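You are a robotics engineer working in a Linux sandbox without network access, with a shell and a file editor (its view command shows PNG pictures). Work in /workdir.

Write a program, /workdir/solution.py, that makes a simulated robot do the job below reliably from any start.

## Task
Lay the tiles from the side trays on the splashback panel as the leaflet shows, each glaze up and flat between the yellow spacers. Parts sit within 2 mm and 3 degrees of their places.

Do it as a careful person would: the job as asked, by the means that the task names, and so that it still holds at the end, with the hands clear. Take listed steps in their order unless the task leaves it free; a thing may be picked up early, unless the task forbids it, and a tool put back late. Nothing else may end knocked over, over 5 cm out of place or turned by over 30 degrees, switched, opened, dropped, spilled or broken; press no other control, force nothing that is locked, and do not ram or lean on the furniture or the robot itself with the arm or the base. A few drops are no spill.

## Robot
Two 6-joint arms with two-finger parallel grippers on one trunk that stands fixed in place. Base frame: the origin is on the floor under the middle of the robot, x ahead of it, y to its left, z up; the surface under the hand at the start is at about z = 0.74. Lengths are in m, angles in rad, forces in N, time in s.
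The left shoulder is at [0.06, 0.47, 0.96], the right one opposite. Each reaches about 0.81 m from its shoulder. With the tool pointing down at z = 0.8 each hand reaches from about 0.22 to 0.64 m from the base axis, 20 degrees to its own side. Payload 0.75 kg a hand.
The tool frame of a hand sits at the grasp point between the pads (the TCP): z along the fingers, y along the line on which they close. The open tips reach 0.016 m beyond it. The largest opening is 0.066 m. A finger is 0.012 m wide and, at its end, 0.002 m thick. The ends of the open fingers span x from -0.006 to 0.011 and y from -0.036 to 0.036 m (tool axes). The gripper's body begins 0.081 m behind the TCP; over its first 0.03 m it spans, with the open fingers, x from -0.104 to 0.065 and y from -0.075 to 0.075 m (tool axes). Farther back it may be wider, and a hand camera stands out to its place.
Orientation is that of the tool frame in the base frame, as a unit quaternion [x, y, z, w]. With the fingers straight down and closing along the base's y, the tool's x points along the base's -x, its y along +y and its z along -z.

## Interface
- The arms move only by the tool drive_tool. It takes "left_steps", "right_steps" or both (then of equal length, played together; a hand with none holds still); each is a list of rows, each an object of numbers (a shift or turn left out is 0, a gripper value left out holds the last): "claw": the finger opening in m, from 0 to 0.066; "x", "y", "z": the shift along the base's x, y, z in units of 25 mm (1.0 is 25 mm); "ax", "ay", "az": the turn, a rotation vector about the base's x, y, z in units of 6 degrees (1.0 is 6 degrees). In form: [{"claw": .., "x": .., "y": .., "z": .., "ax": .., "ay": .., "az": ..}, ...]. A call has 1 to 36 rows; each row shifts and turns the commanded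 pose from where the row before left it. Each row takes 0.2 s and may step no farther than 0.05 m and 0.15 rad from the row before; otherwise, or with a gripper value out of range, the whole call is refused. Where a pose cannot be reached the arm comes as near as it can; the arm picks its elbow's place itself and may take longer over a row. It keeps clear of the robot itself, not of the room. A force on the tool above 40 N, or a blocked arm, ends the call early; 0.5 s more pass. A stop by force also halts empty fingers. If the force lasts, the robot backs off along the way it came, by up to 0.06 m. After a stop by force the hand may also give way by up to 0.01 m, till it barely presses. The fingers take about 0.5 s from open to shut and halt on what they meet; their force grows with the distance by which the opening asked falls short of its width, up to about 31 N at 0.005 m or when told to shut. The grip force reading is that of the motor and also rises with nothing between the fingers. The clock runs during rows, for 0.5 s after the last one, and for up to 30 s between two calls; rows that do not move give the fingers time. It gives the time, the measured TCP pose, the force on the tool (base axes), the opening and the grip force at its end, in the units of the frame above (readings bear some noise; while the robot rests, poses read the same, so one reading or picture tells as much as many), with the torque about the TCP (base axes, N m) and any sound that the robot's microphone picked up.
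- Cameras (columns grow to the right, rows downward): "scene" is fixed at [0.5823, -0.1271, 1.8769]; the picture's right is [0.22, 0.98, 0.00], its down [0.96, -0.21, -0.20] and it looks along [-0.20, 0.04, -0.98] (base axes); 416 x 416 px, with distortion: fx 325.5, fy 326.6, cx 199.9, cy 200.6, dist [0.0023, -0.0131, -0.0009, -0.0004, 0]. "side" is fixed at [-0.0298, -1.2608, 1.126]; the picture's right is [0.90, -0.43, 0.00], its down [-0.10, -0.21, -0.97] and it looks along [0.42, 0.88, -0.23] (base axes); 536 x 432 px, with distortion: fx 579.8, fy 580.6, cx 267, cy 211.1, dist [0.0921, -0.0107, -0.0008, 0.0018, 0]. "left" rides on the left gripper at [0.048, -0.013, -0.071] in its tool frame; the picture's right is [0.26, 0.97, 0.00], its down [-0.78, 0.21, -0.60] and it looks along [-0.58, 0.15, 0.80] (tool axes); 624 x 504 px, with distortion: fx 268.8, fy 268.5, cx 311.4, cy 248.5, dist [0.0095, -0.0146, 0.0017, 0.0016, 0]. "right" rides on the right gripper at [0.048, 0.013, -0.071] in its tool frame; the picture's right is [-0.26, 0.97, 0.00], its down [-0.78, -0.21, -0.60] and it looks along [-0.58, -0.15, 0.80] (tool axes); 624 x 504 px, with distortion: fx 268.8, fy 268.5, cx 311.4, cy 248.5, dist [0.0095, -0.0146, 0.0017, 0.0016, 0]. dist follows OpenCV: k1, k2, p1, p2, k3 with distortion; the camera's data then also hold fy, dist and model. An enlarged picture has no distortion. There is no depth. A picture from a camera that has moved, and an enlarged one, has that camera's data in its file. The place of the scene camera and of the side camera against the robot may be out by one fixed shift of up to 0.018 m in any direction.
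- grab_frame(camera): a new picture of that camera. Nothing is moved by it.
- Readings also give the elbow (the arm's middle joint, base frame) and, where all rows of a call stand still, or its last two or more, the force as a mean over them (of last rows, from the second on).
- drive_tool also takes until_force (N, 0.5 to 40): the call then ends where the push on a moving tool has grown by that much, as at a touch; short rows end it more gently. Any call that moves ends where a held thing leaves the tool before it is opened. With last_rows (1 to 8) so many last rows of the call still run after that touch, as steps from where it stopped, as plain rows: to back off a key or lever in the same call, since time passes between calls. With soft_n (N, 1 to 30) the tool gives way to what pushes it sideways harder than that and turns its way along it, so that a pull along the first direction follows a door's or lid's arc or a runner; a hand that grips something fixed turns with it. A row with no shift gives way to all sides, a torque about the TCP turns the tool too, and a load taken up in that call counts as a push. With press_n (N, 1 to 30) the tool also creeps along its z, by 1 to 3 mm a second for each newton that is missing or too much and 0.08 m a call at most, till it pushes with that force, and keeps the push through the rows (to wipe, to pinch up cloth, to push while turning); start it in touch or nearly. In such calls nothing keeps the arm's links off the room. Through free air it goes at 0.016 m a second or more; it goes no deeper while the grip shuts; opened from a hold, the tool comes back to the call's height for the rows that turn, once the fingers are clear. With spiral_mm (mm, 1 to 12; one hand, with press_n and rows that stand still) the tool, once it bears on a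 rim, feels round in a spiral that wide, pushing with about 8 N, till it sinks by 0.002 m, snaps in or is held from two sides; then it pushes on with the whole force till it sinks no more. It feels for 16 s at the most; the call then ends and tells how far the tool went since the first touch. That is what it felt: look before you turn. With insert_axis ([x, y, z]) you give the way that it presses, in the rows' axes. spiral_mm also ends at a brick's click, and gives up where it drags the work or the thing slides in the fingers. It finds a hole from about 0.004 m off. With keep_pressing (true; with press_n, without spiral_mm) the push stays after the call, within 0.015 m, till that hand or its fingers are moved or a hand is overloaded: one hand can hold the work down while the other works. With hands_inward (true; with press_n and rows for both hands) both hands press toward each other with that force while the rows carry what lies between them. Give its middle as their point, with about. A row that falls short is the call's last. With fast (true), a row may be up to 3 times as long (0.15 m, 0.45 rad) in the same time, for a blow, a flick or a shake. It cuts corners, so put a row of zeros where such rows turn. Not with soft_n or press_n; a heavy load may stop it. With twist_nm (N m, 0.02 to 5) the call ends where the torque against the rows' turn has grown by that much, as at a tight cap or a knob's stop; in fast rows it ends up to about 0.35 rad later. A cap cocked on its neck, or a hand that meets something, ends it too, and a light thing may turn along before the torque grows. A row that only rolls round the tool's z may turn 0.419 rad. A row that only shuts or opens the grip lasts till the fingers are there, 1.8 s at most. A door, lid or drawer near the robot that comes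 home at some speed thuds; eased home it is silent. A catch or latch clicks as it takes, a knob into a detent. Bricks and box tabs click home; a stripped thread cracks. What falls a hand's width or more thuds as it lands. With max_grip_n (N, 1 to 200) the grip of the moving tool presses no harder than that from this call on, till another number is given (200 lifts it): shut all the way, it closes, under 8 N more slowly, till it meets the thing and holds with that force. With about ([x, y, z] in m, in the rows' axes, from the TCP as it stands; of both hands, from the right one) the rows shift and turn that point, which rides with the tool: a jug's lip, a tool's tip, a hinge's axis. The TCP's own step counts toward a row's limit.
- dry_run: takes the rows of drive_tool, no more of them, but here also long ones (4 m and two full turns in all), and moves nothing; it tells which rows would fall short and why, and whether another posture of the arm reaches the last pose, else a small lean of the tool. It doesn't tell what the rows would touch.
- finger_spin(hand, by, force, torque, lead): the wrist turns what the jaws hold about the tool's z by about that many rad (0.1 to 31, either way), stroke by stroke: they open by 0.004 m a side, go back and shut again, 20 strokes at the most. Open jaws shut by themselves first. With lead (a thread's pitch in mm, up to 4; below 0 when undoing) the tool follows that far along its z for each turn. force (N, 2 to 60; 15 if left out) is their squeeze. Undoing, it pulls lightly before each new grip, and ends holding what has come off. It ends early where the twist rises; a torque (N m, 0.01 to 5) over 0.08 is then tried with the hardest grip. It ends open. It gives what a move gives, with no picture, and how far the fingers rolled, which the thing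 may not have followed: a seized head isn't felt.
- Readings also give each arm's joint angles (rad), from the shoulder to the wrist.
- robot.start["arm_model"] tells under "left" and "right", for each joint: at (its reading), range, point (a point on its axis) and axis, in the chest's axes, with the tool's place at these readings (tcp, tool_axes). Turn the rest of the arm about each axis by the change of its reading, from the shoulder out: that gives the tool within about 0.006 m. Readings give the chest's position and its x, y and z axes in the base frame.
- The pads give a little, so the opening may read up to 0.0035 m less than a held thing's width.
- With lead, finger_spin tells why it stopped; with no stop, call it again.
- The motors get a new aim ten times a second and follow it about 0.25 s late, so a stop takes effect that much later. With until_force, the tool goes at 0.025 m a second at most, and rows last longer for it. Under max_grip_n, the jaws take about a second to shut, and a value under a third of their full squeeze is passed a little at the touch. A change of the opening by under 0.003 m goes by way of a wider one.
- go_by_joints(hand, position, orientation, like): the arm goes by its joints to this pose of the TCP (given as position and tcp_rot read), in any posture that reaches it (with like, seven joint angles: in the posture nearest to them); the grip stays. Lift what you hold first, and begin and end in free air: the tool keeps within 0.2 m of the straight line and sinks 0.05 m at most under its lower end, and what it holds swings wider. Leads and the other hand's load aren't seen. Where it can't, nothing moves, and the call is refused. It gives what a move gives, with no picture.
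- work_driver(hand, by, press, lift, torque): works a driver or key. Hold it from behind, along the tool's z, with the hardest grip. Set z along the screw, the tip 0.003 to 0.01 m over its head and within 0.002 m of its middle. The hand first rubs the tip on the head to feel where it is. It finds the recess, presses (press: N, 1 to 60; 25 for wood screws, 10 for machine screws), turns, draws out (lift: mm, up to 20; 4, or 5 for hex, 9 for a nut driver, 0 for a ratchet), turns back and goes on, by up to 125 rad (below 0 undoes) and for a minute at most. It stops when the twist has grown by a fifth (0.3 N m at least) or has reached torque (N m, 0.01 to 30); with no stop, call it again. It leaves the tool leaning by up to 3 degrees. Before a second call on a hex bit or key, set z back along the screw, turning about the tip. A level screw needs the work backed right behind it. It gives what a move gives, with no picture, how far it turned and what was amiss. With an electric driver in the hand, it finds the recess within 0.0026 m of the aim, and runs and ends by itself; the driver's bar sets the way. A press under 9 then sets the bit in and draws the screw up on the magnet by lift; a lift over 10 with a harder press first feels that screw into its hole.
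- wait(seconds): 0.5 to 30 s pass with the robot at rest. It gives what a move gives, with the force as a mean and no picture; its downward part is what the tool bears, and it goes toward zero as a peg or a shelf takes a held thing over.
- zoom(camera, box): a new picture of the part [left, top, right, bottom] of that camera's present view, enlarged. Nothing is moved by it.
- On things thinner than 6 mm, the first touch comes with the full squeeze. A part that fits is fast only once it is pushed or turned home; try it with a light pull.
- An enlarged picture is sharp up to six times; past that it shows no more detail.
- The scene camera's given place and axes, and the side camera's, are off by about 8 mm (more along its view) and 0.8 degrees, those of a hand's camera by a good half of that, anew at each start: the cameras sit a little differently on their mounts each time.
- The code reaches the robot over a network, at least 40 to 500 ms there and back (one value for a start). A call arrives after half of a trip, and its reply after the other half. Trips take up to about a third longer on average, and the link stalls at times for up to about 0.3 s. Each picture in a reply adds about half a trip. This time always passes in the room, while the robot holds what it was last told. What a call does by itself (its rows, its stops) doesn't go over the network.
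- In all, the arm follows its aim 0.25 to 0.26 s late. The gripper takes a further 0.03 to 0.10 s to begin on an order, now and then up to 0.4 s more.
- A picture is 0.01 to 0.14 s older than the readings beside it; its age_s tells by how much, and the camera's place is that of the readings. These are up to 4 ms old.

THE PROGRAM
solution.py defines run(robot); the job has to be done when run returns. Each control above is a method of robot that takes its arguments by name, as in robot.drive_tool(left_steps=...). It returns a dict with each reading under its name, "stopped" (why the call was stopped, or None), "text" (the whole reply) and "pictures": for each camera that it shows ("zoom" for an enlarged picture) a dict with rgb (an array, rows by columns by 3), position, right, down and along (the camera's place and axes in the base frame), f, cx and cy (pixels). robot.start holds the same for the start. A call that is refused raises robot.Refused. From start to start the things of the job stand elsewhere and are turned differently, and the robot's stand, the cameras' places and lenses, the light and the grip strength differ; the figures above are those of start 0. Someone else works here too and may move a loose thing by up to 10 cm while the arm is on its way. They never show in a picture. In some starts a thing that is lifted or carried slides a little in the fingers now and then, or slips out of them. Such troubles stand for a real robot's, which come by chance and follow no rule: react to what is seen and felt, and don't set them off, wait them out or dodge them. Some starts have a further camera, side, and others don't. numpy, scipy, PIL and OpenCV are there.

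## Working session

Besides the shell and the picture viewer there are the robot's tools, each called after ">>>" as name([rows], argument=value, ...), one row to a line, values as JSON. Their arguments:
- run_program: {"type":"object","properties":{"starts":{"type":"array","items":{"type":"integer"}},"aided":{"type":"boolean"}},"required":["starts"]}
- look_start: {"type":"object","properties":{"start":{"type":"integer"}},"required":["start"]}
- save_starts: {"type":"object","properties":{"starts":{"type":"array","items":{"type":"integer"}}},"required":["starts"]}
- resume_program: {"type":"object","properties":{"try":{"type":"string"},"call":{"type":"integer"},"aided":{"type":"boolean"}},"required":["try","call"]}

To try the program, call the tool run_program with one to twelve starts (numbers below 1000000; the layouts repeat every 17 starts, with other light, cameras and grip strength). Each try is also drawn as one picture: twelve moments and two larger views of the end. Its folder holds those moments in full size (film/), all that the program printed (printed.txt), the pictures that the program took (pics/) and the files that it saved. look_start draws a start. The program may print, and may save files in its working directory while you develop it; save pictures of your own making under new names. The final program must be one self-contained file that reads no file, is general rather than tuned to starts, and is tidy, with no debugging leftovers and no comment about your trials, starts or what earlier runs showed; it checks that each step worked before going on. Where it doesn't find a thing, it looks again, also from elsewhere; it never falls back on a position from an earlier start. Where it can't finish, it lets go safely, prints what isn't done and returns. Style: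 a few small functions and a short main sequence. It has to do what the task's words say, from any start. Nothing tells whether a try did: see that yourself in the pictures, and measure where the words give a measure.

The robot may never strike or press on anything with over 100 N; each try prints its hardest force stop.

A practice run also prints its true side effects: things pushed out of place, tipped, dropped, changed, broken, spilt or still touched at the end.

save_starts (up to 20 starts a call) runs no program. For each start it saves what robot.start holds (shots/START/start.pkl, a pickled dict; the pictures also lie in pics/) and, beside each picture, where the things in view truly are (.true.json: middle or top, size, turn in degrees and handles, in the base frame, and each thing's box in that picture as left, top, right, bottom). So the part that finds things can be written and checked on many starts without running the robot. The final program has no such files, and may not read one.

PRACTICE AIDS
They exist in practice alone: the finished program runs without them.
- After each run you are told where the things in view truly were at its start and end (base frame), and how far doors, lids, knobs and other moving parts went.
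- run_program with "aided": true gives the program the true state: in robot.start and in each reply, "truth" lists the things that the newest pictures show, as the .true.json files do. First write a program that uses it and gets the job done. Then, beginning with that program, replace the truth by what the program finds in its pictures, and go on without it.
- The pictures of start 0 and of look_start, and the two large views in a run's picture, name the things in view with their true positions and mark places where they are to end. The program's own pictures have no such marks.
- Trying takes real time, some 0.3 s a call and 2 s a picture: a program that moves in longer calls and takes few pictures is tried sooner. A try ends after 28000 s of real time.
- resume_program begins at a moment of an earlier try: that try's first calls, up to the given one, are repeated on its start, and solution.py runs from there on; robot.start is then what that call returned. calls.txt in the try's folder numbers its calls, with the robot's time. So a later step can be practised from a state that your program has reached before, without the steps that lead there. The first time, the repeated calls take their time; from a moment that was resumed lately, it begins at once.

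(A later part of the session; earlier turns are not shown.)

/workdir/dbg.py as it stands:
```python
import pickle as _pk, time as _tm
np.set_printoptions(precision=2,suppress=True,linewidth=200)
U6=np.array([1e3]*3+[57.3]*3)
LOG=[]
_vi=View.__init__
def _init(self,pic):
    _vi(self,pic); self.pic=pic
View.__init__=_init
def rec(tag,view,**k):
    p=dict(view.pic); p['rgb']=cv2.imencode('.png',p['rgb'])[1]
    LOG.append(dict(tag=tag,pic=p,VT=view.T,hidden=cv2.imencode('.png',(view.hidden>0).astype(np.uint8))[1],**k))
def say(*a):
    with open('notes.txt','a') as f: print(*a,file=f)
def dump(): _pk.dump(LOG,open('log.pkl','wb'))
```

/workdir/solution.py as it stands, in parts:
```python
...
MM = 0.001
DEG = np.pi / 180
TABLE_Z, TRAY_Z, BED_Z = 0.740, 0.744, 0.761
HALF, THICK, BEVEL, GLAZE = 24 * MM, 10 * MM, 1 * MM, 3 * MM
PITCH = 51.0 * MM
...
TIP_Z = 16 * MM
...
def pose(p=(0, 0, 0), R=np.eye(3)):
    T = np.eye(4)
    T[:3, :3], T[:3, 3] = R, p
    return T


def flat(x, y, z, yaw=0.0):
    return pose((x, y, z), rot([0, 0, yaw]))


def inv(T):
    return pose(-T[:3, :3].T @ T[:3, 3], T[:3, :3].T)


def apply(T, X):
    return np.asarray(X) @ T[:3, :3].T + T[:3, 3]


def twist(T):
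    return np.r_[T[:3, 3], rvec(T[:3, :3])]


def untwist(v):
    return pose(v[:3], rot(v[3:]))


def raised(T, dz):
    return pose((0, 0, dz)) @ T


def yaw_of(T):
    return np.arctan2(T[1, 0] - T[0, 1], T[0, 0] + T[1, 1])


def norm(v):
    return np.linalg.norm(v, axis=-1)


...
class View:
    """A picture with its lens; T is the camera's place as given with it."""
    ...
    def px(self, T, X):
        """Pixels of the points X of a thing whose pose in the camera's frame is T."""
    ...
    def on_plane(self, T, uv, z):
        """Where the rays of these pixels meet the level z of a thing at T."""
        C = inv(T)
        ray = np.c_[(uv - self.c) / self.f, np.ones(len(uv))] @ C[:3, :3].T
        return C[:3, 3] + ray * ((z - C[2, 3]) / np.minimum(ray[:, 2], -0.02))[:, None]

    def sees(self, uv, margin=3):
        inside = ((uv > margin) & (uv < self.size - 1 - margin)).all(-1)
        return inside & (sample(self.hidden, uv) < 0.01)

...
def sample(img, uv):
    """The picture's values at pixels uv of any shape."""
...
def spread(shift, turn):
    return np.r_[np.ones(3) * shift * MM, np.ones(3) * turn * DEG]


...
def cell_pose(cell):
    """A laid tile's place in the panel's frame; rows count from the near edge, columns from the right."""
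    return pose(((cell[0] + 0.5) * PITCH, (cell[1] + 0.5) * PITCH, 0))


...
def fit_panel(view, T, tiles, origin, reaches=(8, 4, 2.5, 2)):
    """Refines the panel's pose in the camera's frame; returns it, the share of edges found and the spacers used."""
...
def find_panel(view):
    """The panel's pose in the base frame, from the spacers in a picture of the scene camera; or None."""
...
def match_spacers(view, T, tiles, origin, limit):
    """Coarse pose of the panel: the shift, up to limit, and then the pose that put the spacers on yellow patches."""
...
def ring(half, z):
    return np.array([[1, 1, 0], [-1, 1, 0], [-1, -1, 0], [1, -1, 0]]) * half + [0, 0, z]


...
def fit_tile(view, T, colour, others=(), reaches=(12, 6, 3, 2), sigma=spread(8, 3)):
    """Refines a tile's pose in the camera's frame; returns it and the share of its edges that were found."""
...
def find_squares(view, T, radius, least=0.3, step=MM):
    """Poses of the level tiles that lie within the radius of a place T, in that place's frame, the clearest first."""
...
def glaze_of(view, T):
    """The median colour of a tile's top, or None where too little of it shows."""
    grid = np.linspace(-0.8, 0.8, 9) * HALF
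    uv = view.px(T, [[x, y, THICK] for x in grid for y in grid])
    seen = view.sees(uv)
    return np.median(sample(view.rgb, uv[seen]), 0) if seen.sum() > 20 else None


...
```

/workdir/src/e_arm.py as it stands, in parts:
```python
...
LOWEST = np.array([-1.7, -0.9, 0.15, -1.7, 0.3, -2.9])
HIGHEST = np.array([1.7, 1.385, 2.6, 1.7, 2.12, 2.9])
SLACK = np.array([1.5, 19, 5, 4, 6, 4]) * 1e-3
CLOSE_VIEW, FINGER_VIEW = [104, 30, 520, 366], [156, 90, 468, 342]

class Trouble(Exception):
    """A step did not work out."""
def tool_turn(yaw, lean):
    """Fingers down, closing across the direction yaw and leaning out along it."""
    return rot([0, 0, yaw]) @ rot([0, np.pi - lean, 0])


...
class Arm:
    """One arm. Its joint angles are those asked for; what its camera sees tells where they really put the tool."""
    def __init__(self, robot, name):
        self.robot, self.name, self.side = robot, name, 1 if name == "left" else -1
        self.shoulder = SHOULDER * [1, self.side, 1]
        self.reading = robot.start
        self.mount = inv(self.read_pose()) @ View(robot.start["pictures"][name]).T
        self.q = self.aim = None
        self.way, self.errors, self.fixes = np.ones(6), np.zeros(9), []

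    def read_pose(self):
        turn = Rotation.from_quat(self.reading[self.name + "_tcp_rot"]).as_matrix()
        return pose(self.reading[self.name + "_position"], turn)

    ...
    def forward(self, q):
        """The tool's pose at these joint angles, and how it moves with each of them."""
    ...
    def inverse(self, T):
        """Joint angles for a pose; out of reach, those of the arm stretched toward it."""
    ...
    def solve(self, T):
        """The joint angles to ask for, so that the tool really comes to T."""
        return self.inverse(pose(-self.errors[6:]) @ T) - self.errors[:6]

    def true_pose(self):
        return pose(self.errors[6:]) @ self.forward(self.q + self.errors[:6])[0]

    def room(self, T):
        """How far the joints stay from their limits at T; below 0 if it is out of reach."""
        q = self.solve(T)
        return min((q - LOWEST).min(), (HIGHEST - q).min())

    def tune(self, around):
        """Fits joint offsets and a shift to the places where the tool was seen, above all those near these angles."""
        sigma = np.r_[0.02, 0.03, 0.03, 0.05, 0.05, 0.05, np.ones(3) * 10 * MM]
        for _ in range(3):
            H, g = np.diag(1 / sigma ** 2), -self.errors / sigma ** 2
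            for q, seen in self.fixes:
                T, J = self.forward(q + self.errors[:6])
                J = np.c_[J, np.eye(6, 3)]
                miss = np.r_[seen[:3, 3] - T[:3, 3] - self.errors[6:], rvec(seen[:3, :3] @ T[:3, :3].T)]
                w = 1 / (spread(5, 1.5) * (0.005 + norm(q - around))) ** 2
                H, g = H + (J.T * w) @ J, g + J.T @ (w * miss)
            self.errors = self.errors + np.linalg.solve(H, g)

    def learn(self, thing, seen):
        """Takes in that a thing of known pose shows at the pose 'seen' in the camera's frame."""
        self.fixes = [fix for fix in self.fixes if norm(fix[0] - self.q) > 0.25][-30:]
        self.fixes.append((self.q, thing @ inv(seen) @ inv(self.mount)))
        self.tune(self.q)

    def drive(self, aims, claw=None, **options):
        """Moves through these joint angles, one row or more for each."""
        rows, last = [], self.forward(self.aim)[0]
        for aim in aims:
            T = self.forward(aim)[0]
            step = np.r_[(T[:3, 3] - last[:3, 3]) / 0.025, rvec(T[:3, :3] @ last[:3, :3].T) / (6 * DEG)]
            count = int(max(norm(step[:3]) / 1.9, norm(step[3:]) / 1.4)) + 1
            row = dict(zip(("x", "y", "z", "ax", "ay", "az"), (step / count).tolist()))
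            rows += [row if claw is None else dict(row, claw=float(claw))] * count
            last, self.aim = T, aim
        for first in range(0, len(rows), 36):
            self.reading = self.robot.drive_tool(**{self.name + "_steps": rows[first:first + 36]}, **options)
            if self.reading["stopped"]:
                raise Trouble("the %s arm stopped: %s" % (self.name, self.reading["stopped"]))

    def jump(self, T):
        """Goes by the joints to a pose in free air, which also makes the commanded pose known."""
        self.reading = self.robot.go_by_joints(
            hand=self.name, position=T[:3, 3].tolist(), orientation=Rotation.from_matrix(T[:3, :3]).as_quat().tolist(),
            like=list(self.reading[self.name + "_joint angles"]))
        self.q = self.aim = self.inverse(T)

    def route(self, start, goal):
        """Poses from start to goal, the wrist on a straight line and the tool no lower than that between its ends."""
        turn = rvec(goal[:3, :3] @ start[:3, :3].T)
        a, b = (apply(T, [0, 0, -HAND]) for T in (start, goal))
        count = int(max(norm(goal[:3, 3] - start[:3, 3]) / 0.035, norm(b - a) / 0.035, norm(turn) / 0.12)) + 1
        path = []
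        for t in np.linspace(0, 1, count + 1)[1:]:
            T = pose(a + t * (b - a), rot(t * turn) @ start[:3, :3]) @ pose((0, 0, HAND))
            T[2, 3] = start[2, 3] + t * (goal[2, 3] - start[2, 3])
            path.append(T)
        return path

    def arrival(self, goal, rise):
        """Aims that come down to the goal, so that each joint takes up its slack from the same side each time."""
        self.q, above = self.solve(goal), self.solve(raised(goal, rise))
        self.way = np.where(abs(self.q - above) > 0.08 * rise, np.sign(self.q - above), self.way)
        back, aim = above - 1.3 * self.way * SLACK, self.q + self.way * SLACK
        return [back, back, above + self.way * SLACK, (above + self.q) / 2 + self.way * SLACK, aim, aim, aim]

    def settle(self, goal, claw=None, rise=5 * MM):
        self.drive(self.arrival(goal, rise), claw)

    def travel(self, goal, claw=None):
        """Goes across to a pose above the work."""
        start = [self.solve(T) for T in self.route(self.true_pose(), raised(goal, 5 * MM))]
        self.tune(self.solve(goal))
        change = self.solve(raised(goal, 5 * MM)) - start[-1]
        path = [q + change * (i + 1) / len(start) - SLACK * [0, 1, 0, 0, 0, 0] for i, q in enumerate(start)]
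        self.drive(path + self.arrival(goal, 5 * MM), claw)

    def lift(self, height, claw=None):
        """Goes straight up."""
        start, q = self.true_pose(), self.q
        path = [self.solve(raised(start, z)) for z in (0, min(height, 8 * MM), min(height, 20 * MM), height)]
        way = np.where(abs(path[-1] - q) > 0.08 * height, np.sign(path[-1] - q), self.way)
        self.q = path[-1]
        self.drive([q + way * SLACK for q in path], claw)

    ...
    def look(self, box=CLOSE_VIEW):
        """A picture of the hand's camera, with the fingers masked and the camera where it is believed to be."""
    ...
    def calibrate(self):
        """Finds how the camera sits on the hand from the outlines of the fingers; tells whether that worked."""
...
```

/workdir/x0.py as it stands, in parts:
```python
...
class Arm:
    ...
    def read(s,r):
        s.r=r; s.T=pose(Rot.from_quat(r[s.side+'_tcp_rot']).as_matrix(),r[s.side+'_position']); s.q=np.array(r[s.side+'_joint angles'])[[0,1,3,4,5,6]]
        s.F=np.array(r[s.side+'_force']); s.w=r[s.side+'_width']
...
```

View /workdir/v/a.png

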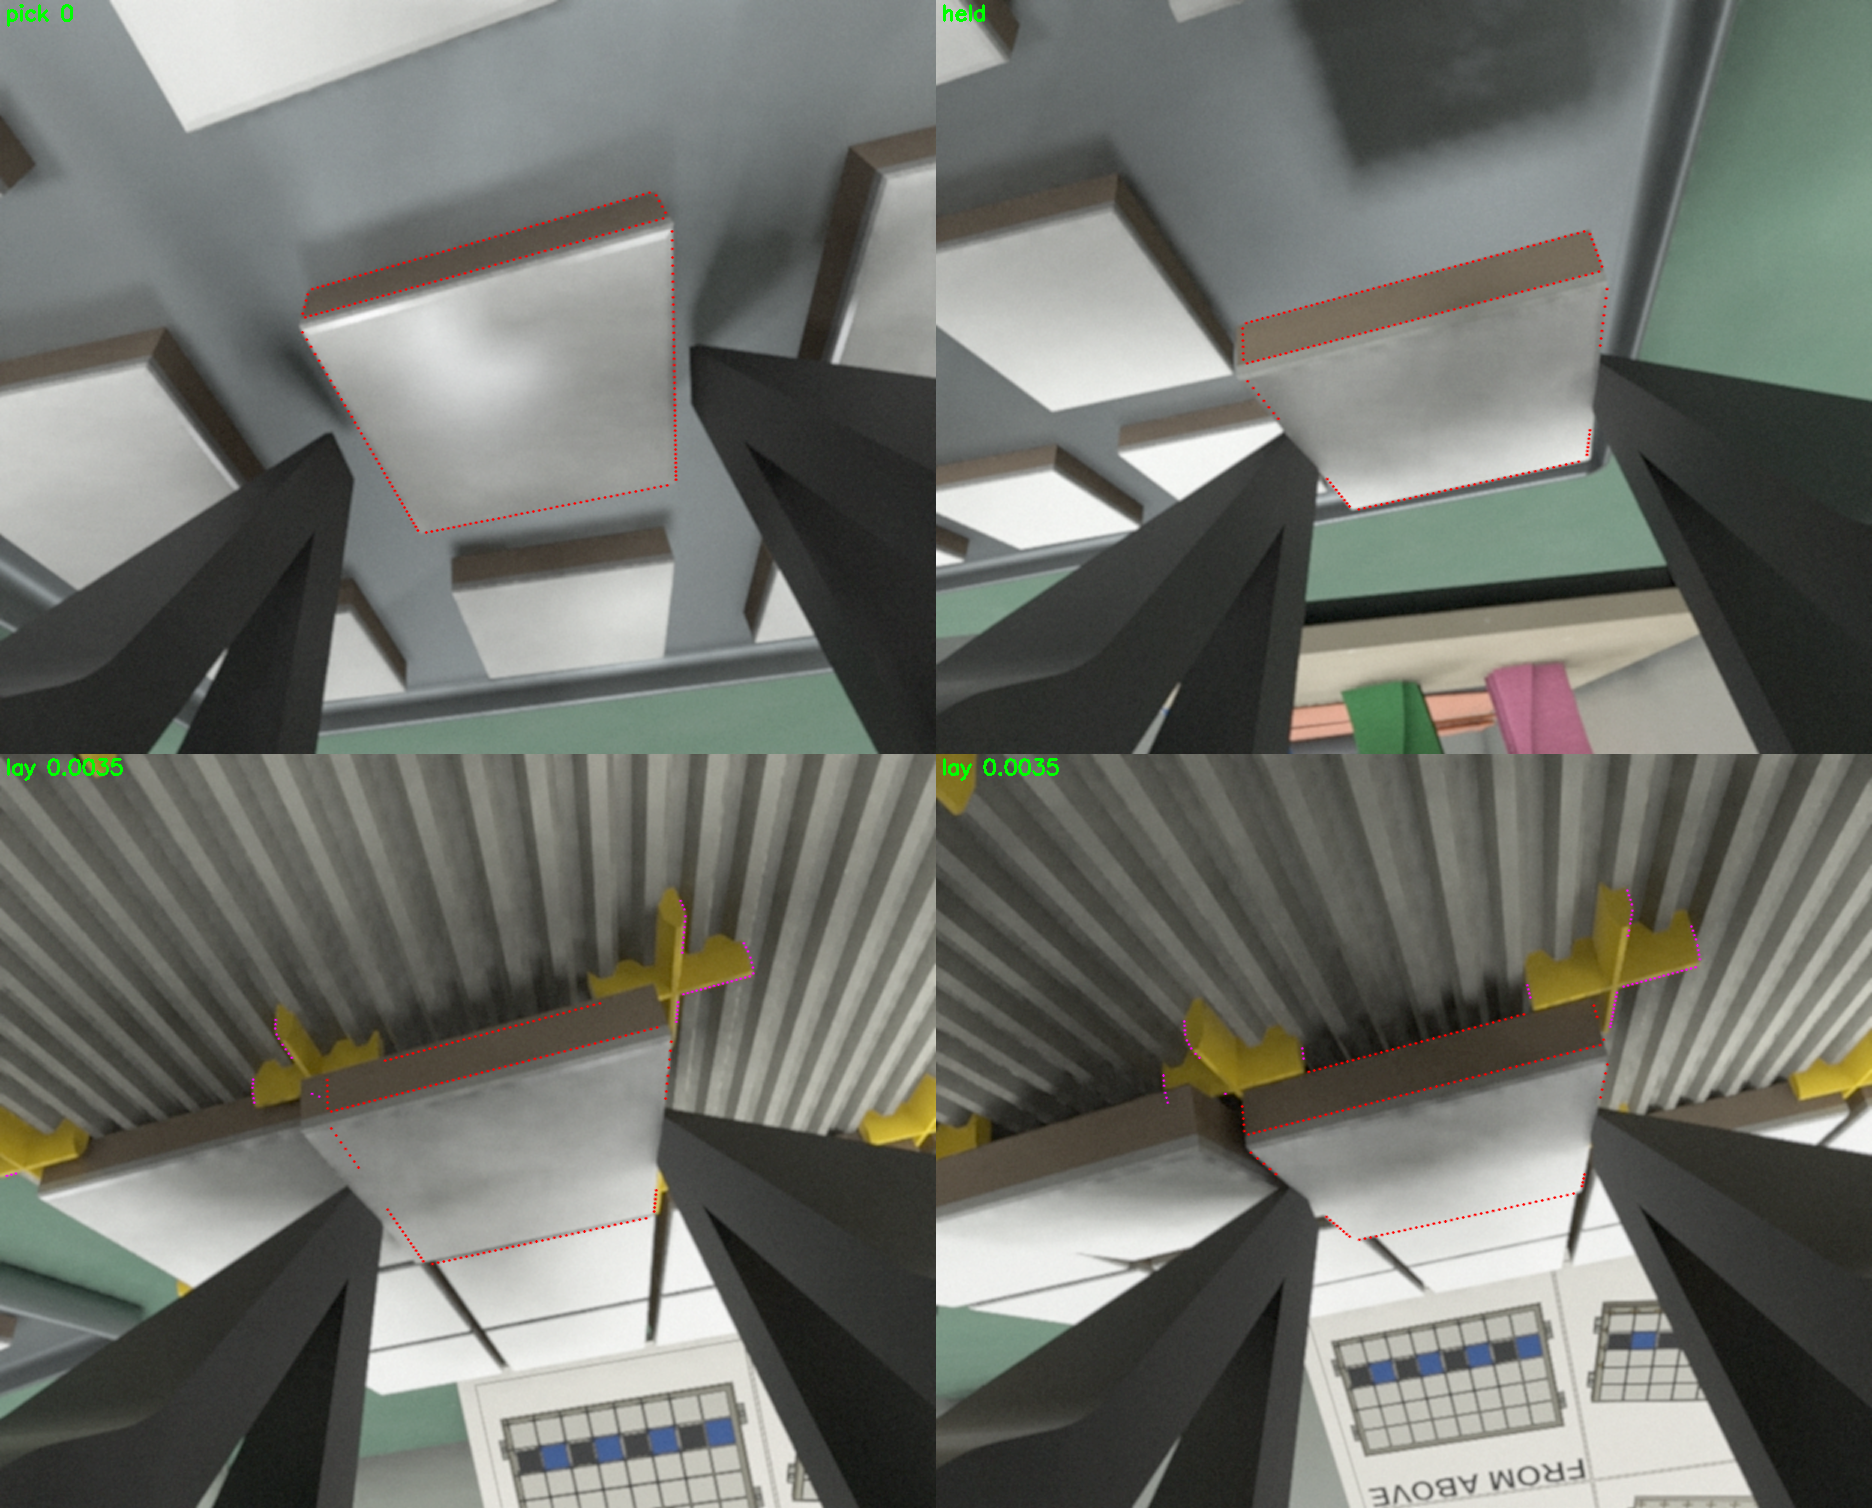

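```bash
cd /workdir && python3 - <<'EOF'
def sub(f,a,b):
    s=open(f).read(); assert a in s,(f,a); open(f,'w').write(s.replace(a,b))
f='src/e_arm.py'
sub(f,"SLACK = np.array([1.5, 19, 5, 4, 6, 4]) * 1e-3","SLACK, BACK_OFF = np.array([[1.5, 19, 3, 3, 3, 3], [4, 21, 9, 9, 9, 9]]) * 1e-3")
sub(f,"self.way, self.errors, self.fixes = np.ones(6), np.zeros(9), []","self.way, self.errors = np.ones(6), USUAL_ERRORS\n        self.fixes, self.recent = [], []")
sub(f,"CLOSE_VIEW, FINGER","USUAL_ERRORS = np.array([0, 0.025, 0, 0, 0, 0, 0, 0, 0])\nCLOSE_VIEW, FINGER")
sub(f,"-self.errors / sigma ** 2\n            for q, seen in self.fixes:","(USUAL_ERRORS - self.errors) / sigma ** 2\n            for i, (q, seen) in enumerate(self.recent + self.fixes):")
sub(f,"(0.005 + norm(q - around))","((0.04 if i < len(self.recent) else 0.5) + norm(q - around))")
sub(f,'''        self.fixes = [fix for fix in self.fixes if norm(fix[0] - self.q) > 0.25][-30:]
        self.fixes.append((self.q, thing @ inv(seen) @ inv(self.mount)))
''','''        self.recent.append((self.q, thing @ inv(seen) @ inv(self.mount)))
''')
sub(f,"back, aim = above - 1.3 * self.way * SLACK,","back, aim = above - self.way * BACK_OFF,")
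sub(f,"rise=5 * MM):\n        self.drive(self.arrival","rise=7 * MM):\n        self.drive(self.arrival")
sub(f,'''        start = [self.solve(T) for T in self.route(self.true_pose(), raised(goal, 5 * MM))]
        self.tune(self.solve(goal))
''','''        hub = pose((0.42, 0.32 * self.side, 0.9), tool_turn(0, 0))
        above = raised(goal, 5 * MM)
        path = self.route(self.true_pose(), above)
        if min(map(self.room, path[:-1] or path)) < -0.03:
            path = self.route(self.true_pose(), hub) + self.route(hub, above)
        start = [self.solve(T) for T in path]
        for fix in self.recent[-1:]:
            self.fixes = [old for old in self.fixes if norm(old[0] - fix[0]) > 0.2] + [fix]
        self.recent = []
        self.tune(self.solve(goal))
''')
sub(f,"change = self.solve(raised(goal, 5 * MM)) - start[-1]","change = self.solve(above) - start[-1]")
sub(f,'''        path = [q + change * (i + 1) / len(start) - SLACK * [0, 1, 0, 0, 0, 0] for i, q in enumerate(start)]
        self.drive(path + self''','''        aims = [q + change * (i + 1) / len(start) - SLACK * [0, 1, 0, 0, 0, 0] for i, q in enumerate(start)]
        self.drive(aims + self''')
sub(f,'''        for aim in aims:
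            T = self''','''        for aim in np.clip(aims, LOWEST - 0.1, HIGHEST + 0.03):
            T = self''')
sub(f,'''        for first in range(0, len(rows), 36):
            self.reading = self.robot.drive_tool(**{self.name + "_steps": rows[first:first + 36]}, **options)
            if self.reading["stopped"]:
                raise''','''        for first in range(0, len(rows), 36):
            self.reading = self.robot.drive_tool(**{self.name + "_steps": rows[first:first + 36]}, **options)
            if self.reading["stopped"]:
                self.aim = None
                raise''')
EOF
cat > src/f_job.py <<'EOF'


# ---------------------------------------------------------------- grips

GRIP_DEPTH, CARRY_Z = 5 * MM, BED_Z + 28 * MM
OPEN, LOOSE, SHUT = 0.058, 0.0508, 0.040
FIRM = np.array([0.15 * MM] * 3 + [0.2 * DEG] * 3)
SLIDING = np.array([4 * MM, 0.2 * MM, 3 * MM, 0.6 * DEG, 6 * DEG, 0.4 * DEG])


def grip_pose(lean, back):
    """The tool in a tile's frame: the fingertips just below its top, and back from its middle by so much."""
    R = tool_turn(0, lean)
    lowest, pinch = R @ [4.3 * MM, 0, TIP_Z], R @ [(-0.7 + 5 * min(1, lean / (25 * DEG))) * MM, 0, TIP_Z]
    return pose((-back - pinch[0], 0, THICK - GRIP_DEPTH - lowest[2]), R)


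def grip_depth(grip):
    return THICK - apply(grip, [[4.3 * MM, 0, TIP_Z], [-5.7 * MM, 0, TIP_Z]])[:, 2].min()


# Each grip with what it costs: the more the tool leans and the farther back it holds, the farther the tile reaches.
GRIPS = sorted(((abs(lean - 18) / 10 + (max(lean - 36, 0) / 8) ** 2 + back / 6, grip_pose(lean * DEG, back * MM))
                for lean in (0, 8, 14, 18, 22, 26, 30, 34, 38, 42, 45, 48) for back in (0, 7, 14)), key=lambda g: g[0])


def tilt_of(T):
    return np.arccos(min(T[2, 2], 1))


def in_square(T, X, margin=0.0):
    return abs(apply(inv(T), X)[..., :2]).max(-1) < HALF + margin


def crowding(place, grip, others):
    """How far other tiles reach into the room that the fingers need beside a tile, in mm."""
    x = apply(grip, [0, 0, TIP_Z])[0]
    beside = np.arange(1, 13)
    X = apply(place, [[[x + dx * MM, side * (HALF + d * MM), THICK - GRIP_DEPTH] for dx in (-9, 0, 9) for side in (-1, 1)]
                      for d in beside])
    blocked = np.zeros(len(beside), bool)
    for other in others:
        if norm(other[:2, 3] - place[:2, 3]) < 0.09:
            blocked |= (in_square(other, X) & (apply(inv(other), X)[..., 2] < THICK - MM)).any(1)
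    return (13 - beside[blocked]).max(initial=0)


class Tile:
    """A loose tile; 'stray' if it does not lie in a tray as it should, and the closing ways that failed on it."""

    def __init__(self, place, colour, stray=False):
        self.place, self.colour, self.stray, self.failed = place, colour, stray, []


class Site:
    """What is known of the panel and the tiles."""

    def __init__(self, robot):
        self.robot, self.panel, self.loose, self.fresh = robot, None, [], False
        self.laid = {(r, c) for r in range(5) for c in range(8) if r > 2 or c > 5}

    def laid_poses(self):
        return [cell_pose(cell) for cell in self.laid]

    def obstacles(self, but=None):
        return [self.panel @ T for T in self.laid_poses()] + [t.place for t in self.loose if t is not but]

    def over_panel(self, X, margin=0.0):
        x, y = apply(inv(self.panel), X)[..., :2].T
        return (x > -0.015 - margin) & (x < 5 * PITCH + 0.015 + margin) & (y > -0.015 - margin) & (y < 8 * PITCH + 0.015 + margin)

    def overview(self, middle, radius):
        """An enlarged picture of the scene camera around a point."""
        whole = View(self.robot.start["pictures"]["scene"])
        half = min(whole.f[0] * radius / apply(inv(whole.T), middle)[2], whole.size.min() / 2)
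        uv = np.clip(whole.px(inv(whole.T), middle), half, whole.size - half)
        return View(self.robot.zoom(camera="scene", box=[int(a) for a in np.r_[uv - half, uv + half]])["pictures"]["zoom"])

    def locate_panel(self):
        for x, y, radius in ((0.52, -0.03, 0.27), (0.5, -0.06, 0.21), (0.52, 0, 0.36), (0.5, 0.1, 0.25), (0.5, -0.2, 0.25)):
            self.panel = find_panel(self.overview([x, y, BED_Z], radius))
            if self.panel is not None:
                return
        raise Trouble("the panel was not found")

    def squares(self):
        """All tiles that the scene camera shows, each with the colour that it seems to have."""
        middle = apply(self.panel, [2 * PITCH, 4 * PITCH, 0])
        found = []
        for x, y, radius in ((*middle[:2], 0.29), (0.54, middle[1] - 0.43, 0.31), (0.5, middle[1] + 0.41, 0.27)):
            view = self.overview([x, y, TRAY_Z], radius)
            table = np.median(view.rgb.reshape(-1, 3), 0)
            for place, score in find_squares(view, inv(view.T) @ flat(x, y, TRAY_Z), radius, step=1.5 * MM):
                place = flat(x, y, TRAY_Z) @ place
                top = view.px(inv(view.T) @ place, [[0, 0, THICK]])
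                above = view.on_plane(inv(view.T), top, BED_Z + THICK)[0]
                if self.over_panel(above):
                    place[:3, 3] = above - [0, 0, THICK]
                if view.sees(view.px(inv(view.T) @ place, ring(HALF, THICK))).all():
                    found.append((score, place, glaze_of(view, inv(view.T) @ place) / table.mean()))
            rec("survey", view, found=list(found))  #DBG
        tiles = []
        for score, place, glaze in sorted(found, key=lambda f: -f[0]):
            if all(norm(place[:2, 3] - t.place[:2, 3]) > 0.03 for t in tiles):
                colour = "blue" if glaze[2] > 1.25 * glaze[0] else "white" if glaze.mean() > 1.35 else "black"
                tiles.append(Tile(place, colour, bool(self.over_panel(place[:3, 3], HALF))))
                tiles[-1].glaze, tiles[-1].score = glaze, score  #DBG
        return tiles

    def cell_under(self, place):
        """The cell that a tile seems to fill, if any."""
        T = inv(self.panel) @ place
        cell = tuple(int(i) for i in T[:2, 3] // PITCH)
        square = abs(np.sin(2 * yaw_of(T))) < 0.15 and norm(T[:2, 3] - cell_pose(cell)[:2, 3]) < 6 * MM
        return cell if square and 0 <= cell[0] < 5 and 0 <= cell[1] < 8 else None

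    def survey(self):
        """Lists the loose tiles anew, keeping what was learnt of those that have not moved."""
        tiles, before = self.squares(), self.loose
        self.shown = {self.cell_under(t.place): t.colour for t in tiles}
        self.loose = [t for t in tiles if self.cell_under(t.place) not in self.laid]
        for tile in self.loose:
            for old in before:
                if norm(tile.place[:2, 3] - old.place[:2, 3]) < 12 * MM:
                    tile.colour, tile.stray, tile.failed = old.colour, old.stray or tile.stray, old.failed
        self.fresh = True
        say("survey", len(self.loose), " ".join("%s%s(%.2f %.2f %.2f)" % (t.colour[:3], "*" * t.stray, t.score, t.glaze.mean(), t.glaze[2] / t.glaze[0]) for t in self.loose), "unshown", [c for c in self.laid if c not in self.shown])  #DBG

    def free_spot(self):
        """A place on the table in front of the panel that both arms reach."""
        x = apply(self.panel, [0, 4 * PITCH, 0])[0] - 0.058
        spots = [flat(x, y, TABLE_Z) for y in (0, -0.04, 0.04, -0.08, 0.08)]
        return max(spots, key=lambda T: min([0.075] + [norm(T[:2, 3] - t.place[:2, 3]) for t in self.loose]))


# ---------------------------------------------------------------- planning

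def hover_over(place, grip):
    return raised(place @ grip @ pose((0, 0, -0.025)), 0.025)


def carried(T, place):
    """The pose T of the tool, with its tile at 'place', raised till the tile clears the panel."""
    return raised(T, max(CARRY_Z - place[2, 3], 0.02))


def fits(site, arm, T):
    """Whether the arm reaches a pose near the work, with the gripper's body clear of the tiles."""
    if arm.room(T) < 0.02 or arm.room(raised(T, 0.04)) < 0:
        return False
    body = apply(T, [[0.065, y, -0.081] for y in (-0.075, 0, 0.075)])
    return (body[:, 2] > np.where(site.over_panel(body), BED_Z, TRAY_Z) + THICK + 8 * MM).all()


def best_move(site, arm, tile, goal):
    """The cheapest way for one arm to take a tile to the goal: cost, the tile's pose as gripped, and the grip."""
    best, others = (np.inf, None, None), site.obstacles(tile)
    for cost, grip in GRIPS:
        if cost >= best[0] or not fits(site, arm, goal @ grip):
            continue
        for quarter in range(4):
            place = tile.place @ flat(0, 0, 0, quarter * np.pi / 2)
            if abs(yaw_of(place)) > 2.3 or not fits(site, arm, place @ grip):
                continue
            total = cost + 0.4 * abs(yaw_of(place)) + 1.5 * crowding(place, grip, others)
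            total += 6 * sum(abs(np.cos(yaw_of(place) - yaw)) > 0.7 for yaw in tile.failed)
            if total < best[0] and arm.room(hover_over(place, grip)) > 0:
                route = arm.route(carried(place @ grip, place), carried(goal @ grip, goal))
                if min(map(arm.room, route)) > 0:
                    best = total, place, grip
    return best


def next_move(site, arms, colour, cell):
    """Chooses arm, tile, grip and goal: the cell itself or, where no arm manages both ends, a spot on the table."""
    goal, spot, options = site.panel @ cell_pose(cell), site.free_spot(), []
    onward = min(best_move(site, arm, Tile(spot, colour), goal)[0] for arm in arms)
    for tile in site.loose:
        if tile.colour != colour:
            continue
        urge = 100 * tile.stray + 6 * min(norm(tile.place[:2, 3] - arm.shoulder[:2]) for arm in arms)
        for arm in arms:
            for target, extra in ((goal, 0), (spot, onward + 4)):
                cost, place, grip = best_move(site, arm, tile, target)
                options.append((cost + extra - urge, arm, tile, place, grip, target))
    cost, *move = min(options, key=lambda option: option[0], default=[np.inf])
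    if cost == np.inf:
        raise Trouble("no %s tile can be brought to its place" % colour)
    return (*move, move[-1] is goal)


# ---------------------------------------------------------------- handling

def sight_panel(site, arm, view, near, others=(), limit=0.015):
    """Finds the spacers around a point of the panel and corrects the arm by them; returns the panel as seen."""
    guess, tiles = inv(view.T) @ site.panel, site.laid_poses() + list(others)
    fitted = fit_panel(view, guess, tiles, near)
    if fitted[1] < 0.85:
        fitted = max(fitted, fit_panel(view, match_spacers(view, guess, tiles, near, limit), tiles, near), key=lambda f: f[1])
    T, share, count = fitted
    view.note = "panel %.2f %d" % (share, count)  #DBG
    if share < 0.7 or count < 2:
        rec("nopanel", view, PT=T, guess=guess, tiles=tiles, near=near)  #DBG
        raise Trouble("the spacers were not seen" + view.note)
    arm.learn(site.panel, T)
    return T


def side_colour(view, T):
    """A tile's colour from the rim of its glaze on the near side, where no lamp is mirrored."""
    y = np.linspace(-0.6, 0.6, 30) * HALF
    glaze, body = (np.median(sample(view.rgb, view.px(T, np.c_[0 * y - HALF, y, 0 * y + z])), 0) for z in (8.1 * MM, 4.5 * MM))
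    view.note2 = glaze, body  #DBG
    return "blue" if glaze[2] > 1.35 * glaze[0] else "white" if glaze[1] > 1.05 * body[1] else "black"


def spot_tile(site, arm, tile, place):
    """Looks for the tile from above it; returns its pose, and corrects the arm by it if it lies where it did."""
    view = arm.look(None)
    guess = inv(view.T) @ place
    others = [inv(place) @ T for T in site.obstacles(tile)]
    tries = [(0, guess)] if tile.stray else []
    for z in (0, -7 * MM, 7 * MM):
        tries += [(score, guess @ flat(*T[:2, 3], z, (yaw_of(T) + np.pi / 4) % (np.pi / 2) - np.pi / 4))
                  for T, score in find_squares(view, guess @ pose((0, 0, z)), 0.03, 0.2)[:1]]
    sigma = spread(5, 7) if tile.stray else spread(4, 3)
    fitted = [fit_tile(view, T, [inv(T) @ guess @ other for other in others] if tile.stray else (), sigma, 20) for _, T in tries]
    T, share = max(fitted, key=lambda f: f[1], default=(guess, 0))
    off, seen = twist(inv(guess) @ T), view.T @ T
    rec("spot", view, T0=guess, T=T, colour=tile.colour); say(" spot %.2f" % share, off * U6)  #DBG
    known = min(norm(q - arm.q) for q, _ in arm.fixes)
    if share < 0.7 or not site.fresh and (norm(off[:2]) > (10 + 15 * known) * MM or abs(off[5]) > 10 * DEG):
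        raise Trouble("a tile is not where it was")
    if tile.stray and site.over_panel(place[:3, 3], 0.03) or tilt_of(seen) > 5 * DEG or abs(off[5]) > 10 * DEG:
        place = seen
    arm.learn(place, T)
    return place


def pick(site, arm, tile, place, grip):
    """Grips a tile by the top of two sides and lifts it; returns its pose in the camera's frame."""
    arm.travel(hover_over(place, grip), OPEN)
    place = spot_tile(site, arm, tile, place)
    site.fresh = False
    tile.failed.append(yaw_of(place))
    for attempt in range(6):
        height = 0 if attempt else 0.011
        arm.settle(raised(place @ grip, height))
        view = arm.look()
        T, share = fit_tile(view, inv(view.T) @ place)
        off = twist(inv(raised(place @ grip, height)) @ place @ inv(arm.mount @ T))
        shift = place[:3, :3].T @ (place @ grip)[:3, :3] @ off[:3]
        rec("pick", view, T0=inv(view.T) @ place, T=T, colour=tile.colour, h=height); say(" pick", height, "%.2f" % share, shift * 1e3, off[3:] * 57.3, side_colour(view, T), *view.note2, arm.reading[arm.name + "_force"])  #DBG
        if share < 0.65:
            raise Trouble("a tile was lost from sight")
        if not attempt and side_colour(view, T) != tile.colour:
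            tile.colour, tile.failed = side_colour(view, T), []
            raise Trouble("a tile has another colour than it seemed")
        arm.learn(place, T)
        if attempt and norm(shift[:2]) < 2.5 * MM and -1.5 * MM < shift[2] < (0.7 + 0.3 * attempt) * MM:
            break
    else:
        raise Trouble("the fingers did not get down beside a tile")
    arm.grip(SHUT)
    if not arm.holds():
        raise Trouble("the fingers closed on nothing")
    site.loose.remove(tile)
    arm.lift(max(CARRY_Z - place[2, 3], 0.02))
    taken = twist(inv(grip) @ inv(arm.mount @ T)) * [1, 0, 1, 0, 1, 0]
    held = inv(grip @ untwist(taken) @ arm.mount)
    return held_tile(arm, arm.look(), held, FIRM * [2, 3, 2, 3, 2, 3])


def held_tile(arm, view, held, sigma=FIRM):
    """The pose of the held tile in the camera's frame: as before, unless the picture shows that it slid."""
    if not arm.holds():
        raise Trouble("a tile slipped out of the fingers")
    T, share = fit_tile(view, held, sigma=sigma, reach=6)
    slid, better = fit_tile(view, held, sigma=SLIDING, reach=45) if share < 0.9 else (T, 0)
    if better > share + 0.15:
        T, share = slid, better
    rec("held", view, T0=held, T=T, colour=0); say("  held %.2f %.2f" % (share, better), twist(inv(held) @ T) * U6, "depth %.1f" % (grip_depth(inv(arm.mount @ T)) * 1e3), arm.width)  #DBG
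    if share < 0.4:
        raise Trouble("the held tile was not seen")
    return T


def set_down(site, arm, held, colour, spot):
    """Leaves the held tile on the table."""
    goal = spot @ inv(arm.mount @ held)
    arm.travel(carried(goal, spot))
    arm.settle(raised(goal, -3 * MM), rise=0.015)
    arm.grip(OPEN)
    site.loose.append(Tile(spot, colour, stray=True))
    arm.lift(0.05)


def is_seated(site, arm, cell, colour):
    """Looks whether a tile of that colour lies flat in the cell."""
    view, C = arm.look(), cell_pose(cell)
    panel = sight_panel(site, arm, view, C[:3, 3], [C])
    others = [inv(C) @ T for T in site.laid_poses()]
    T, share = fit_tile(view, panel @ C, others, spread(1.5, 2))
    corners = apply(inv(panel @ C) @ T, ring(HALF, 0)) - ring(HALF, 0)
    rec("laid", view, T=panel, H=T, colour=colour, cell=cell, laid=site.laid_poses()); say(" laid %.2f" % share, view.note, twist(inv(panel @ C) @ T) * U6, side_colour(view, T))  #DBG
    return share > 0.7 and abs(corners[:, :2]).max() < 1.5 * MM and corners[:, 2].max() < 1.8 * MM


def lay(site, arm, held, colour, cell):
    """Lowers the held tile between the spacers, lets go once it is seen to be between them, and checks its seat."""
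    C = cell_pose(cell)
    for attempt in range(12):
        low = max(grip_depth(inv(arm.mount @ held)) - 1.8 * MM, 2.5 * MM)
        height = (CARRY_Z - BED_Z, 0.012, low)[min(attempt, 2)]
        goal = raised(site.panel @ C, height) @ inv(arm.mount @ held)
        arm.settle(goal) if attempt else arm.travel(goal)
        view = arm.look()
        now = held_tile(arm, view, held)
        if norm(twist(inv(held) @ now) / FIRM) > 4:
            held = now
        panel = sight_panel(site, arm, view, C[:3, 3], [inv(site.panel) @ view.T @ now])
        corners = apply(inv(panel @ C) @ now, ring(HALF, 0)) - ring(HALF, 0)
        aside, above = abs(corners[:, :2]).max(), corners[:, 2].max()
        LOG.pop(); rec("lay", view, T=panel, H=now, colour=colour, cell=cell, laid=site.laid_poses(), h=height); say(" lay %.1f" % (height * 1e3), view.note, twist(inv(panel @ C) @ now) * U6, "aside %.2f above %.1f" % (aside * 1e3, above * 1e3), arm.reading[arm.name + "_force"])  #DBG
        if attempt > 1 and (aside < 0.8 * MM and above < low + 3 * MM or aside < 1.1 * MM and above < 4.2 * MM):
            break
    else:
        raise Trouble("a tile did not go between the spacers")
    arm.grip(LOOSE)
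    site.loose.append(Tile(site.panel @ C, colour, stray=True))
    arm.lift(0.025)
    if not is_seated(site, arm, cell, colour):
        raise Trouble("a tile does not lie flat")
    site.loose.pop()
    site.laid.add(cell)


def prepare(site, arm):
    """Finds how the hand's camera sits, and then by the spacers where the hand really is."""
    front = site.free_spot()[0, 3]
    for dx, y, z in ((-0.08, 0.1, 0.83), (-0.06, 0.16, 0.86), (-0.1, 0.02, 0.82)):
        arm.travel(pose((max(front + dx, 0.27), y * arm.side, z), tool_turn(0, 0)))
        if arm.calibrate():
            break
    else:
        raise Trouble("the fingers of the %s hand were not seen" % arm.name)
    for column, height in ((3 + arm.side, 0.09), (3 + 2 * arm.side, 0.11), (3, 0.08)):
        near = cell_pose((1, column))[:3, 3]
        arm.travel(site.panel @ pose(near + [0, 0, height], tool_turn(0, 28 * DEG)))
        try:
            view = arm.look(None)
            sight_panel(site, arm, view, near, limit=0.045)
            say("first fix", arm.name, view.note, arm.errors * 1e3)  #DBG
            return
        except Trouble:
            continue
    raise Trouble("the %s hand's camera did not find the panel" % arm.name)


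def leaflet(site):
    """The cells and their colours in the leaflet's order: white row, band, white row."""
    band = ["black", "blue"] if site.shown.get((1, 6)) != "blue" else ["blue", "black"]
    return [((row, column), band[column % 2] if row == 1 else "white") for row in (2, 1, 0) for column in range(5, -1, -1)]


def bring_tile(site, arms, cell, colour):
    """One move toward filling a cell."""
    arm, tile, place, grip, goal, direct = next_move(site, arms, colour, cell)
    say("MOVE", cell, colour, arm.name, "direct" if direct else "stage", twist(place)[[0, 1, 5]] * [1e3, 1e3, 57.3], "lean %.0f back %.0f" % (np.arccos(-grip[2, 2]) / DEG, apply(grip, [0.004, 0, TIP_Z])[0] * -1e3), "t", arm.reading["clock"])  #DBG
    for other in arms:
        if other is not arm:
            other.park()
    held = pick(site, arm, tile, place, grip)
    if direct:
        lay(site, arm, held, colour, cell)
    else:
        set_down(site, arm, held, colour, goal)


def start_afresh(site, arms):
    for arm in arms:
        arm.park()
    site.survey()


def run(robot):
    site, arms = Site(robot), [Arm(robot, "right"), Arm(robot, "left")]
    try:  #DBG
        for arm in arms:
            arm.park()
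        site.locate_panel()
        say("panel", twist(site.panel) * U6)  #DBG
        for arm in arms:
            prepare(site, arm)
            arm.park()
        site.survey()
        for cell, colour in leaflet(site):
            for _ in range(5):
                try:
                    bring_tile(site, arms, cell, colour)
                except Trouble as trouble:
                    say("TROUBLE", trouble); print("TROUBLE", cell, trouble)  #DBG
                    if any(arm.holds() for arm in arms): return  #DBG
                    start_afresh(site, arms)
                if cell in site.laid:
                    break
            else:
                return
        start_afresh(site, arms)
    finally: print("laid", len(site.laid) - 22); rec("end", site.overview(apply(site.panel, [.08, .16, 0]), .2)); dump()  #DBG
EOF
python3 - <<'EOF'
s=open('/workdir/src/e_arm.py').read()
a=s.index('    def jump('); b=s.index('    def route(')
s=s[:a]+'''    def jump(self, T):
        """Goes by the joints to a pose in free air, which also makes the commanded pose known."""
        self.reading = self.robot.go_by_joints(
            hand=self.name, position=T[:3, 3].tolist(), orientation=Rotation.from_matrix(T[:3, :3]).as_quat().tolist(),
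            like=list(self.reading[self.name + "_joint angles"]))
        self.q = self.aim = self.inverse(T)

    def park(self):
        """Goes up and aside, out of the way of the other arm and of the scene camera."""
        if self.parked:
            return
        aside = pose((0.22, 0.74 * self.side, 1.0), tool_turn(45 * DEG * self.side, 0))
        if self.aim is None:
            rise = np.clip(0.88 - self.read_pose()[2, 3], 0, 0.12)
            self.reading = self.robot.drive_tool(**{self.name + "_steps": [{"z": rise / 0.1}] * 4})
            self.jump(aside)
        else:
            self.lift(np.clip(0.83 - self.true_pose()[2, 3], 0.01, 0.08))
            self.travel(aside)
        self.parked = True

    def holds(self):
        return 0.043 < self.width < 0.0495 and self.reading[self.name + "_gripper_force"] > 8

'''+s[b:]
s=s.replace("self.q = self.aim = None\n","self.q, self.aim, self.parked = None, None, False\n")
s=s.replace('''        rows, last = [], self.forward(self.aim)[0]
''','''        rows, last, self.parked = [], self.forward(self.aim)[0], False
''')
open('/workdir/src/e_arm.py','w').write(s)
EOF
cat > mk.sh <<'EOF'
#!/bin/bash
cd /workdir; cat src/[a-y]_*.py dbg.py $@ > solution.py; python3 -m py_compile solution.py
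EOF
chmod +x mk.sh; ./mk.sh
```

```text
(no output)
```

>>> run_program(starts=[0,9])

```text
start 0: the program ran to its end; ended at 219 s after 107 calls; force stops 0; side effects: none; picture: runs/010_start0/film.png
truly, at the start (base frame, m): small black tile middle [0.517, 0.326, 0.749], turned -76.0 degrees; small black tile middle [0.446, 0.31, 0.749], turned -77.0 degrees; small black tile middle [0.376, 0.293, 0.749], turned -77.0 degrees; small blue tile middle [0.5, 0.395, 0.749], turned -80.0 degrees; small blue tile middle [0.43, 0.379, 0.749], turned -78.0 degrees; small blue tile middle [0.361, 0.363, 0.749], turned -76.0 degrees; small white tile middle [0.621, -0.478, 0.749], turned -77.0 degrees; small white tile middle [0.55, -0.495, 0.749], turned -77.0 degrees; small white tile middle [0.482, -0.512, 0.749], turned -79.0 degrees; small white tile middle [0.411, -0.528, 0.749], turned -79.0 degrees; small white tile middle [0.603, -0.408, 0.749], turned -74.0 degrees; small white tile middle [0.532, -0.425, 0.749], turned -77.0 degrees; small white tile middle [0.465, -0.442, 0.749], turned -75.0 degrees; small white tile middle [0.395, -0.459, 0.749], turned -78.0 degrees; small white tile middle [0.586, -0.34, 0.749], turned -76.0 degrees; small white tile middle [0.517, -0.357, 0.749], turned -75.0 degrees
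truly, at the end (base frame, m): small black tile middle [0.517, 0.326, 0.749], turned -76.0 degrees; small black tile middle [0.446, 0.31, 0.749], turned -77.0 degrees; small black tile middle [0.376, 0.293, 0.749], turned -77.0 degrees; small blue tile middle [0.5, 0.395, 0.749], turned -80.0 degrees; small blue tile middle [0.43, 0.379, 0.749], turned -78.0 degrees; small blue tile middle [0.361, 0.363, 0.749], turned -76.0 degrees; small white tile middle [0.547, 0.068, 0.766], turned -90.0 degrees; small white tile middle [0.55, -0.495, 0.749], turned -77.0 degrees; small white tile middle [0.482, -0.512, 0.749], turned -79.0 degrees; small white tile middle [0.411, -0.528, 0.749], turned -79.0 degrees; small white tile middle [0.583, -0.267, 0.753], turned -70.0 degrees; small white tile middle [0.532, -0.425, 0.749], turned -77.0 degrees; small white tile middle [0.465, -0.442, 0.749], turned -75.0 degrees; small white tile middle [0.395, -0.459, 0.749], turned -78.0 degrees; small white tile middle [0.586, -0.34, 0.749], turned -76.0 degrees; small white tile middle [0.517, -0.357, 0.749], turned -75.0 degrees
TROUBLE (2, 4) the right arm stopped: stopped in row 10 (right hand): the held thing left the tool; the commanded pose is now the measured one
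TROUBLE (2, 4) a tile is not where it was
TROUBLE (2, 4) a tile is not where it was
TROUBLE (2, 4) a tile is not where it was
TROUBLE (2, 4) a tile is not where it was
laid 1

start 9: the program ran to its end; ended at 167 s after 79 calls; force stops 0; side effects: splash is still touched; picture: runs/010_start9/film.png
truly, at the start (base frame, m): small black tile middle [0.507, 0.331, 0.749], turned 94.0 degrees; small black tile middle [0.431, 0.33, 0.749], turned -80.0 degrees; small black tile middle [0.359, 0.318, 0.749], turned -81.0 degrees; small blue tile middle [0.486, 0.424, 0.749], turned 133.0 degrees; small blue tile middle [0.419, 0.401, 0.749], turned -81.0 degrees; small blue tile middle [0.349, 0.389, 0.749], turned -80.0 degrees; small white tile middle [0.636, -0.53, 0.749], turned -104.0 degrees; small white tile middle [0.565, -0.512, 0.749], turned -105.0 degrees; small white tile middle [0.497, -0.496, 0.749], turned -106.0 degrees; small white tile middle [0.427, -0.477, 0.749], turned -107.0 degrees; small white tile middle [0.652, -0.46, 0.749], turned -101.0 degrees; small white tile middle [0.582, -0.443, 0.749], turned -105.0 degrees; small white tile middle [0.514, -0.425, 0.749], turned -102.0 degrees; small white tile middle [0.444, -0.408, 0.749], turned -106.0 degrees; small white tile middle [0.669, -0.392, 0.749], turned -103.0 degrees; small white tile middle [0.608, -0.363, 0.749], turned 82.0 degrees
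truly, at the end (base frame, m): small black tile middle [0.507, 0.331, 0.749], turned 94.0 degrees; small black tile middle [0.431, 0.33, 0.749], turned -80.0 degrees; small black tile middle [0.359, 0.318, 0.749], turned -81.0 degrees; small blue tile middle [0.486, 0.424, 0.749], turned 133.0 degrees; small blue tile middle [0.419, 0.401, 0.749], turned -81.0 degrees; small blue tile middle [0.349, 0.389, 0.749], turned -80.0 degrees; small white tile middle [0.636, -0.53, 0.749], turned -104.0 degrees; small white tile middle [0.565, -0.512, 0.749], turned -105.0 degrees; small white tile middle [0.497, -0.496, 0.749], turned -106.0 degrees; small white tile middle [0.427, -0.477, 0.749], turned -107.0 degrees; small white tile middle [0.652, -0.46, 0.749], turned -101.0 degrees; small white tile middle [0.582, -0.443, 0.749], turned -105.0 degrees; small white tile middle [0.514, -0.425, 0.749], turned -102.0 degrees; small white tile middle [0.444, -0.408, 0.749], turned -106.0 degrees; small white tile middle [0.547, 0.068, 0.766], turned -90.0 degrees; small white tile middle [0.551, 0.021, 0.808], turned 0.0 degrees
TROUBLE (2, 4) the spacers were not seenpanel 0.08 1
laid 1
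```

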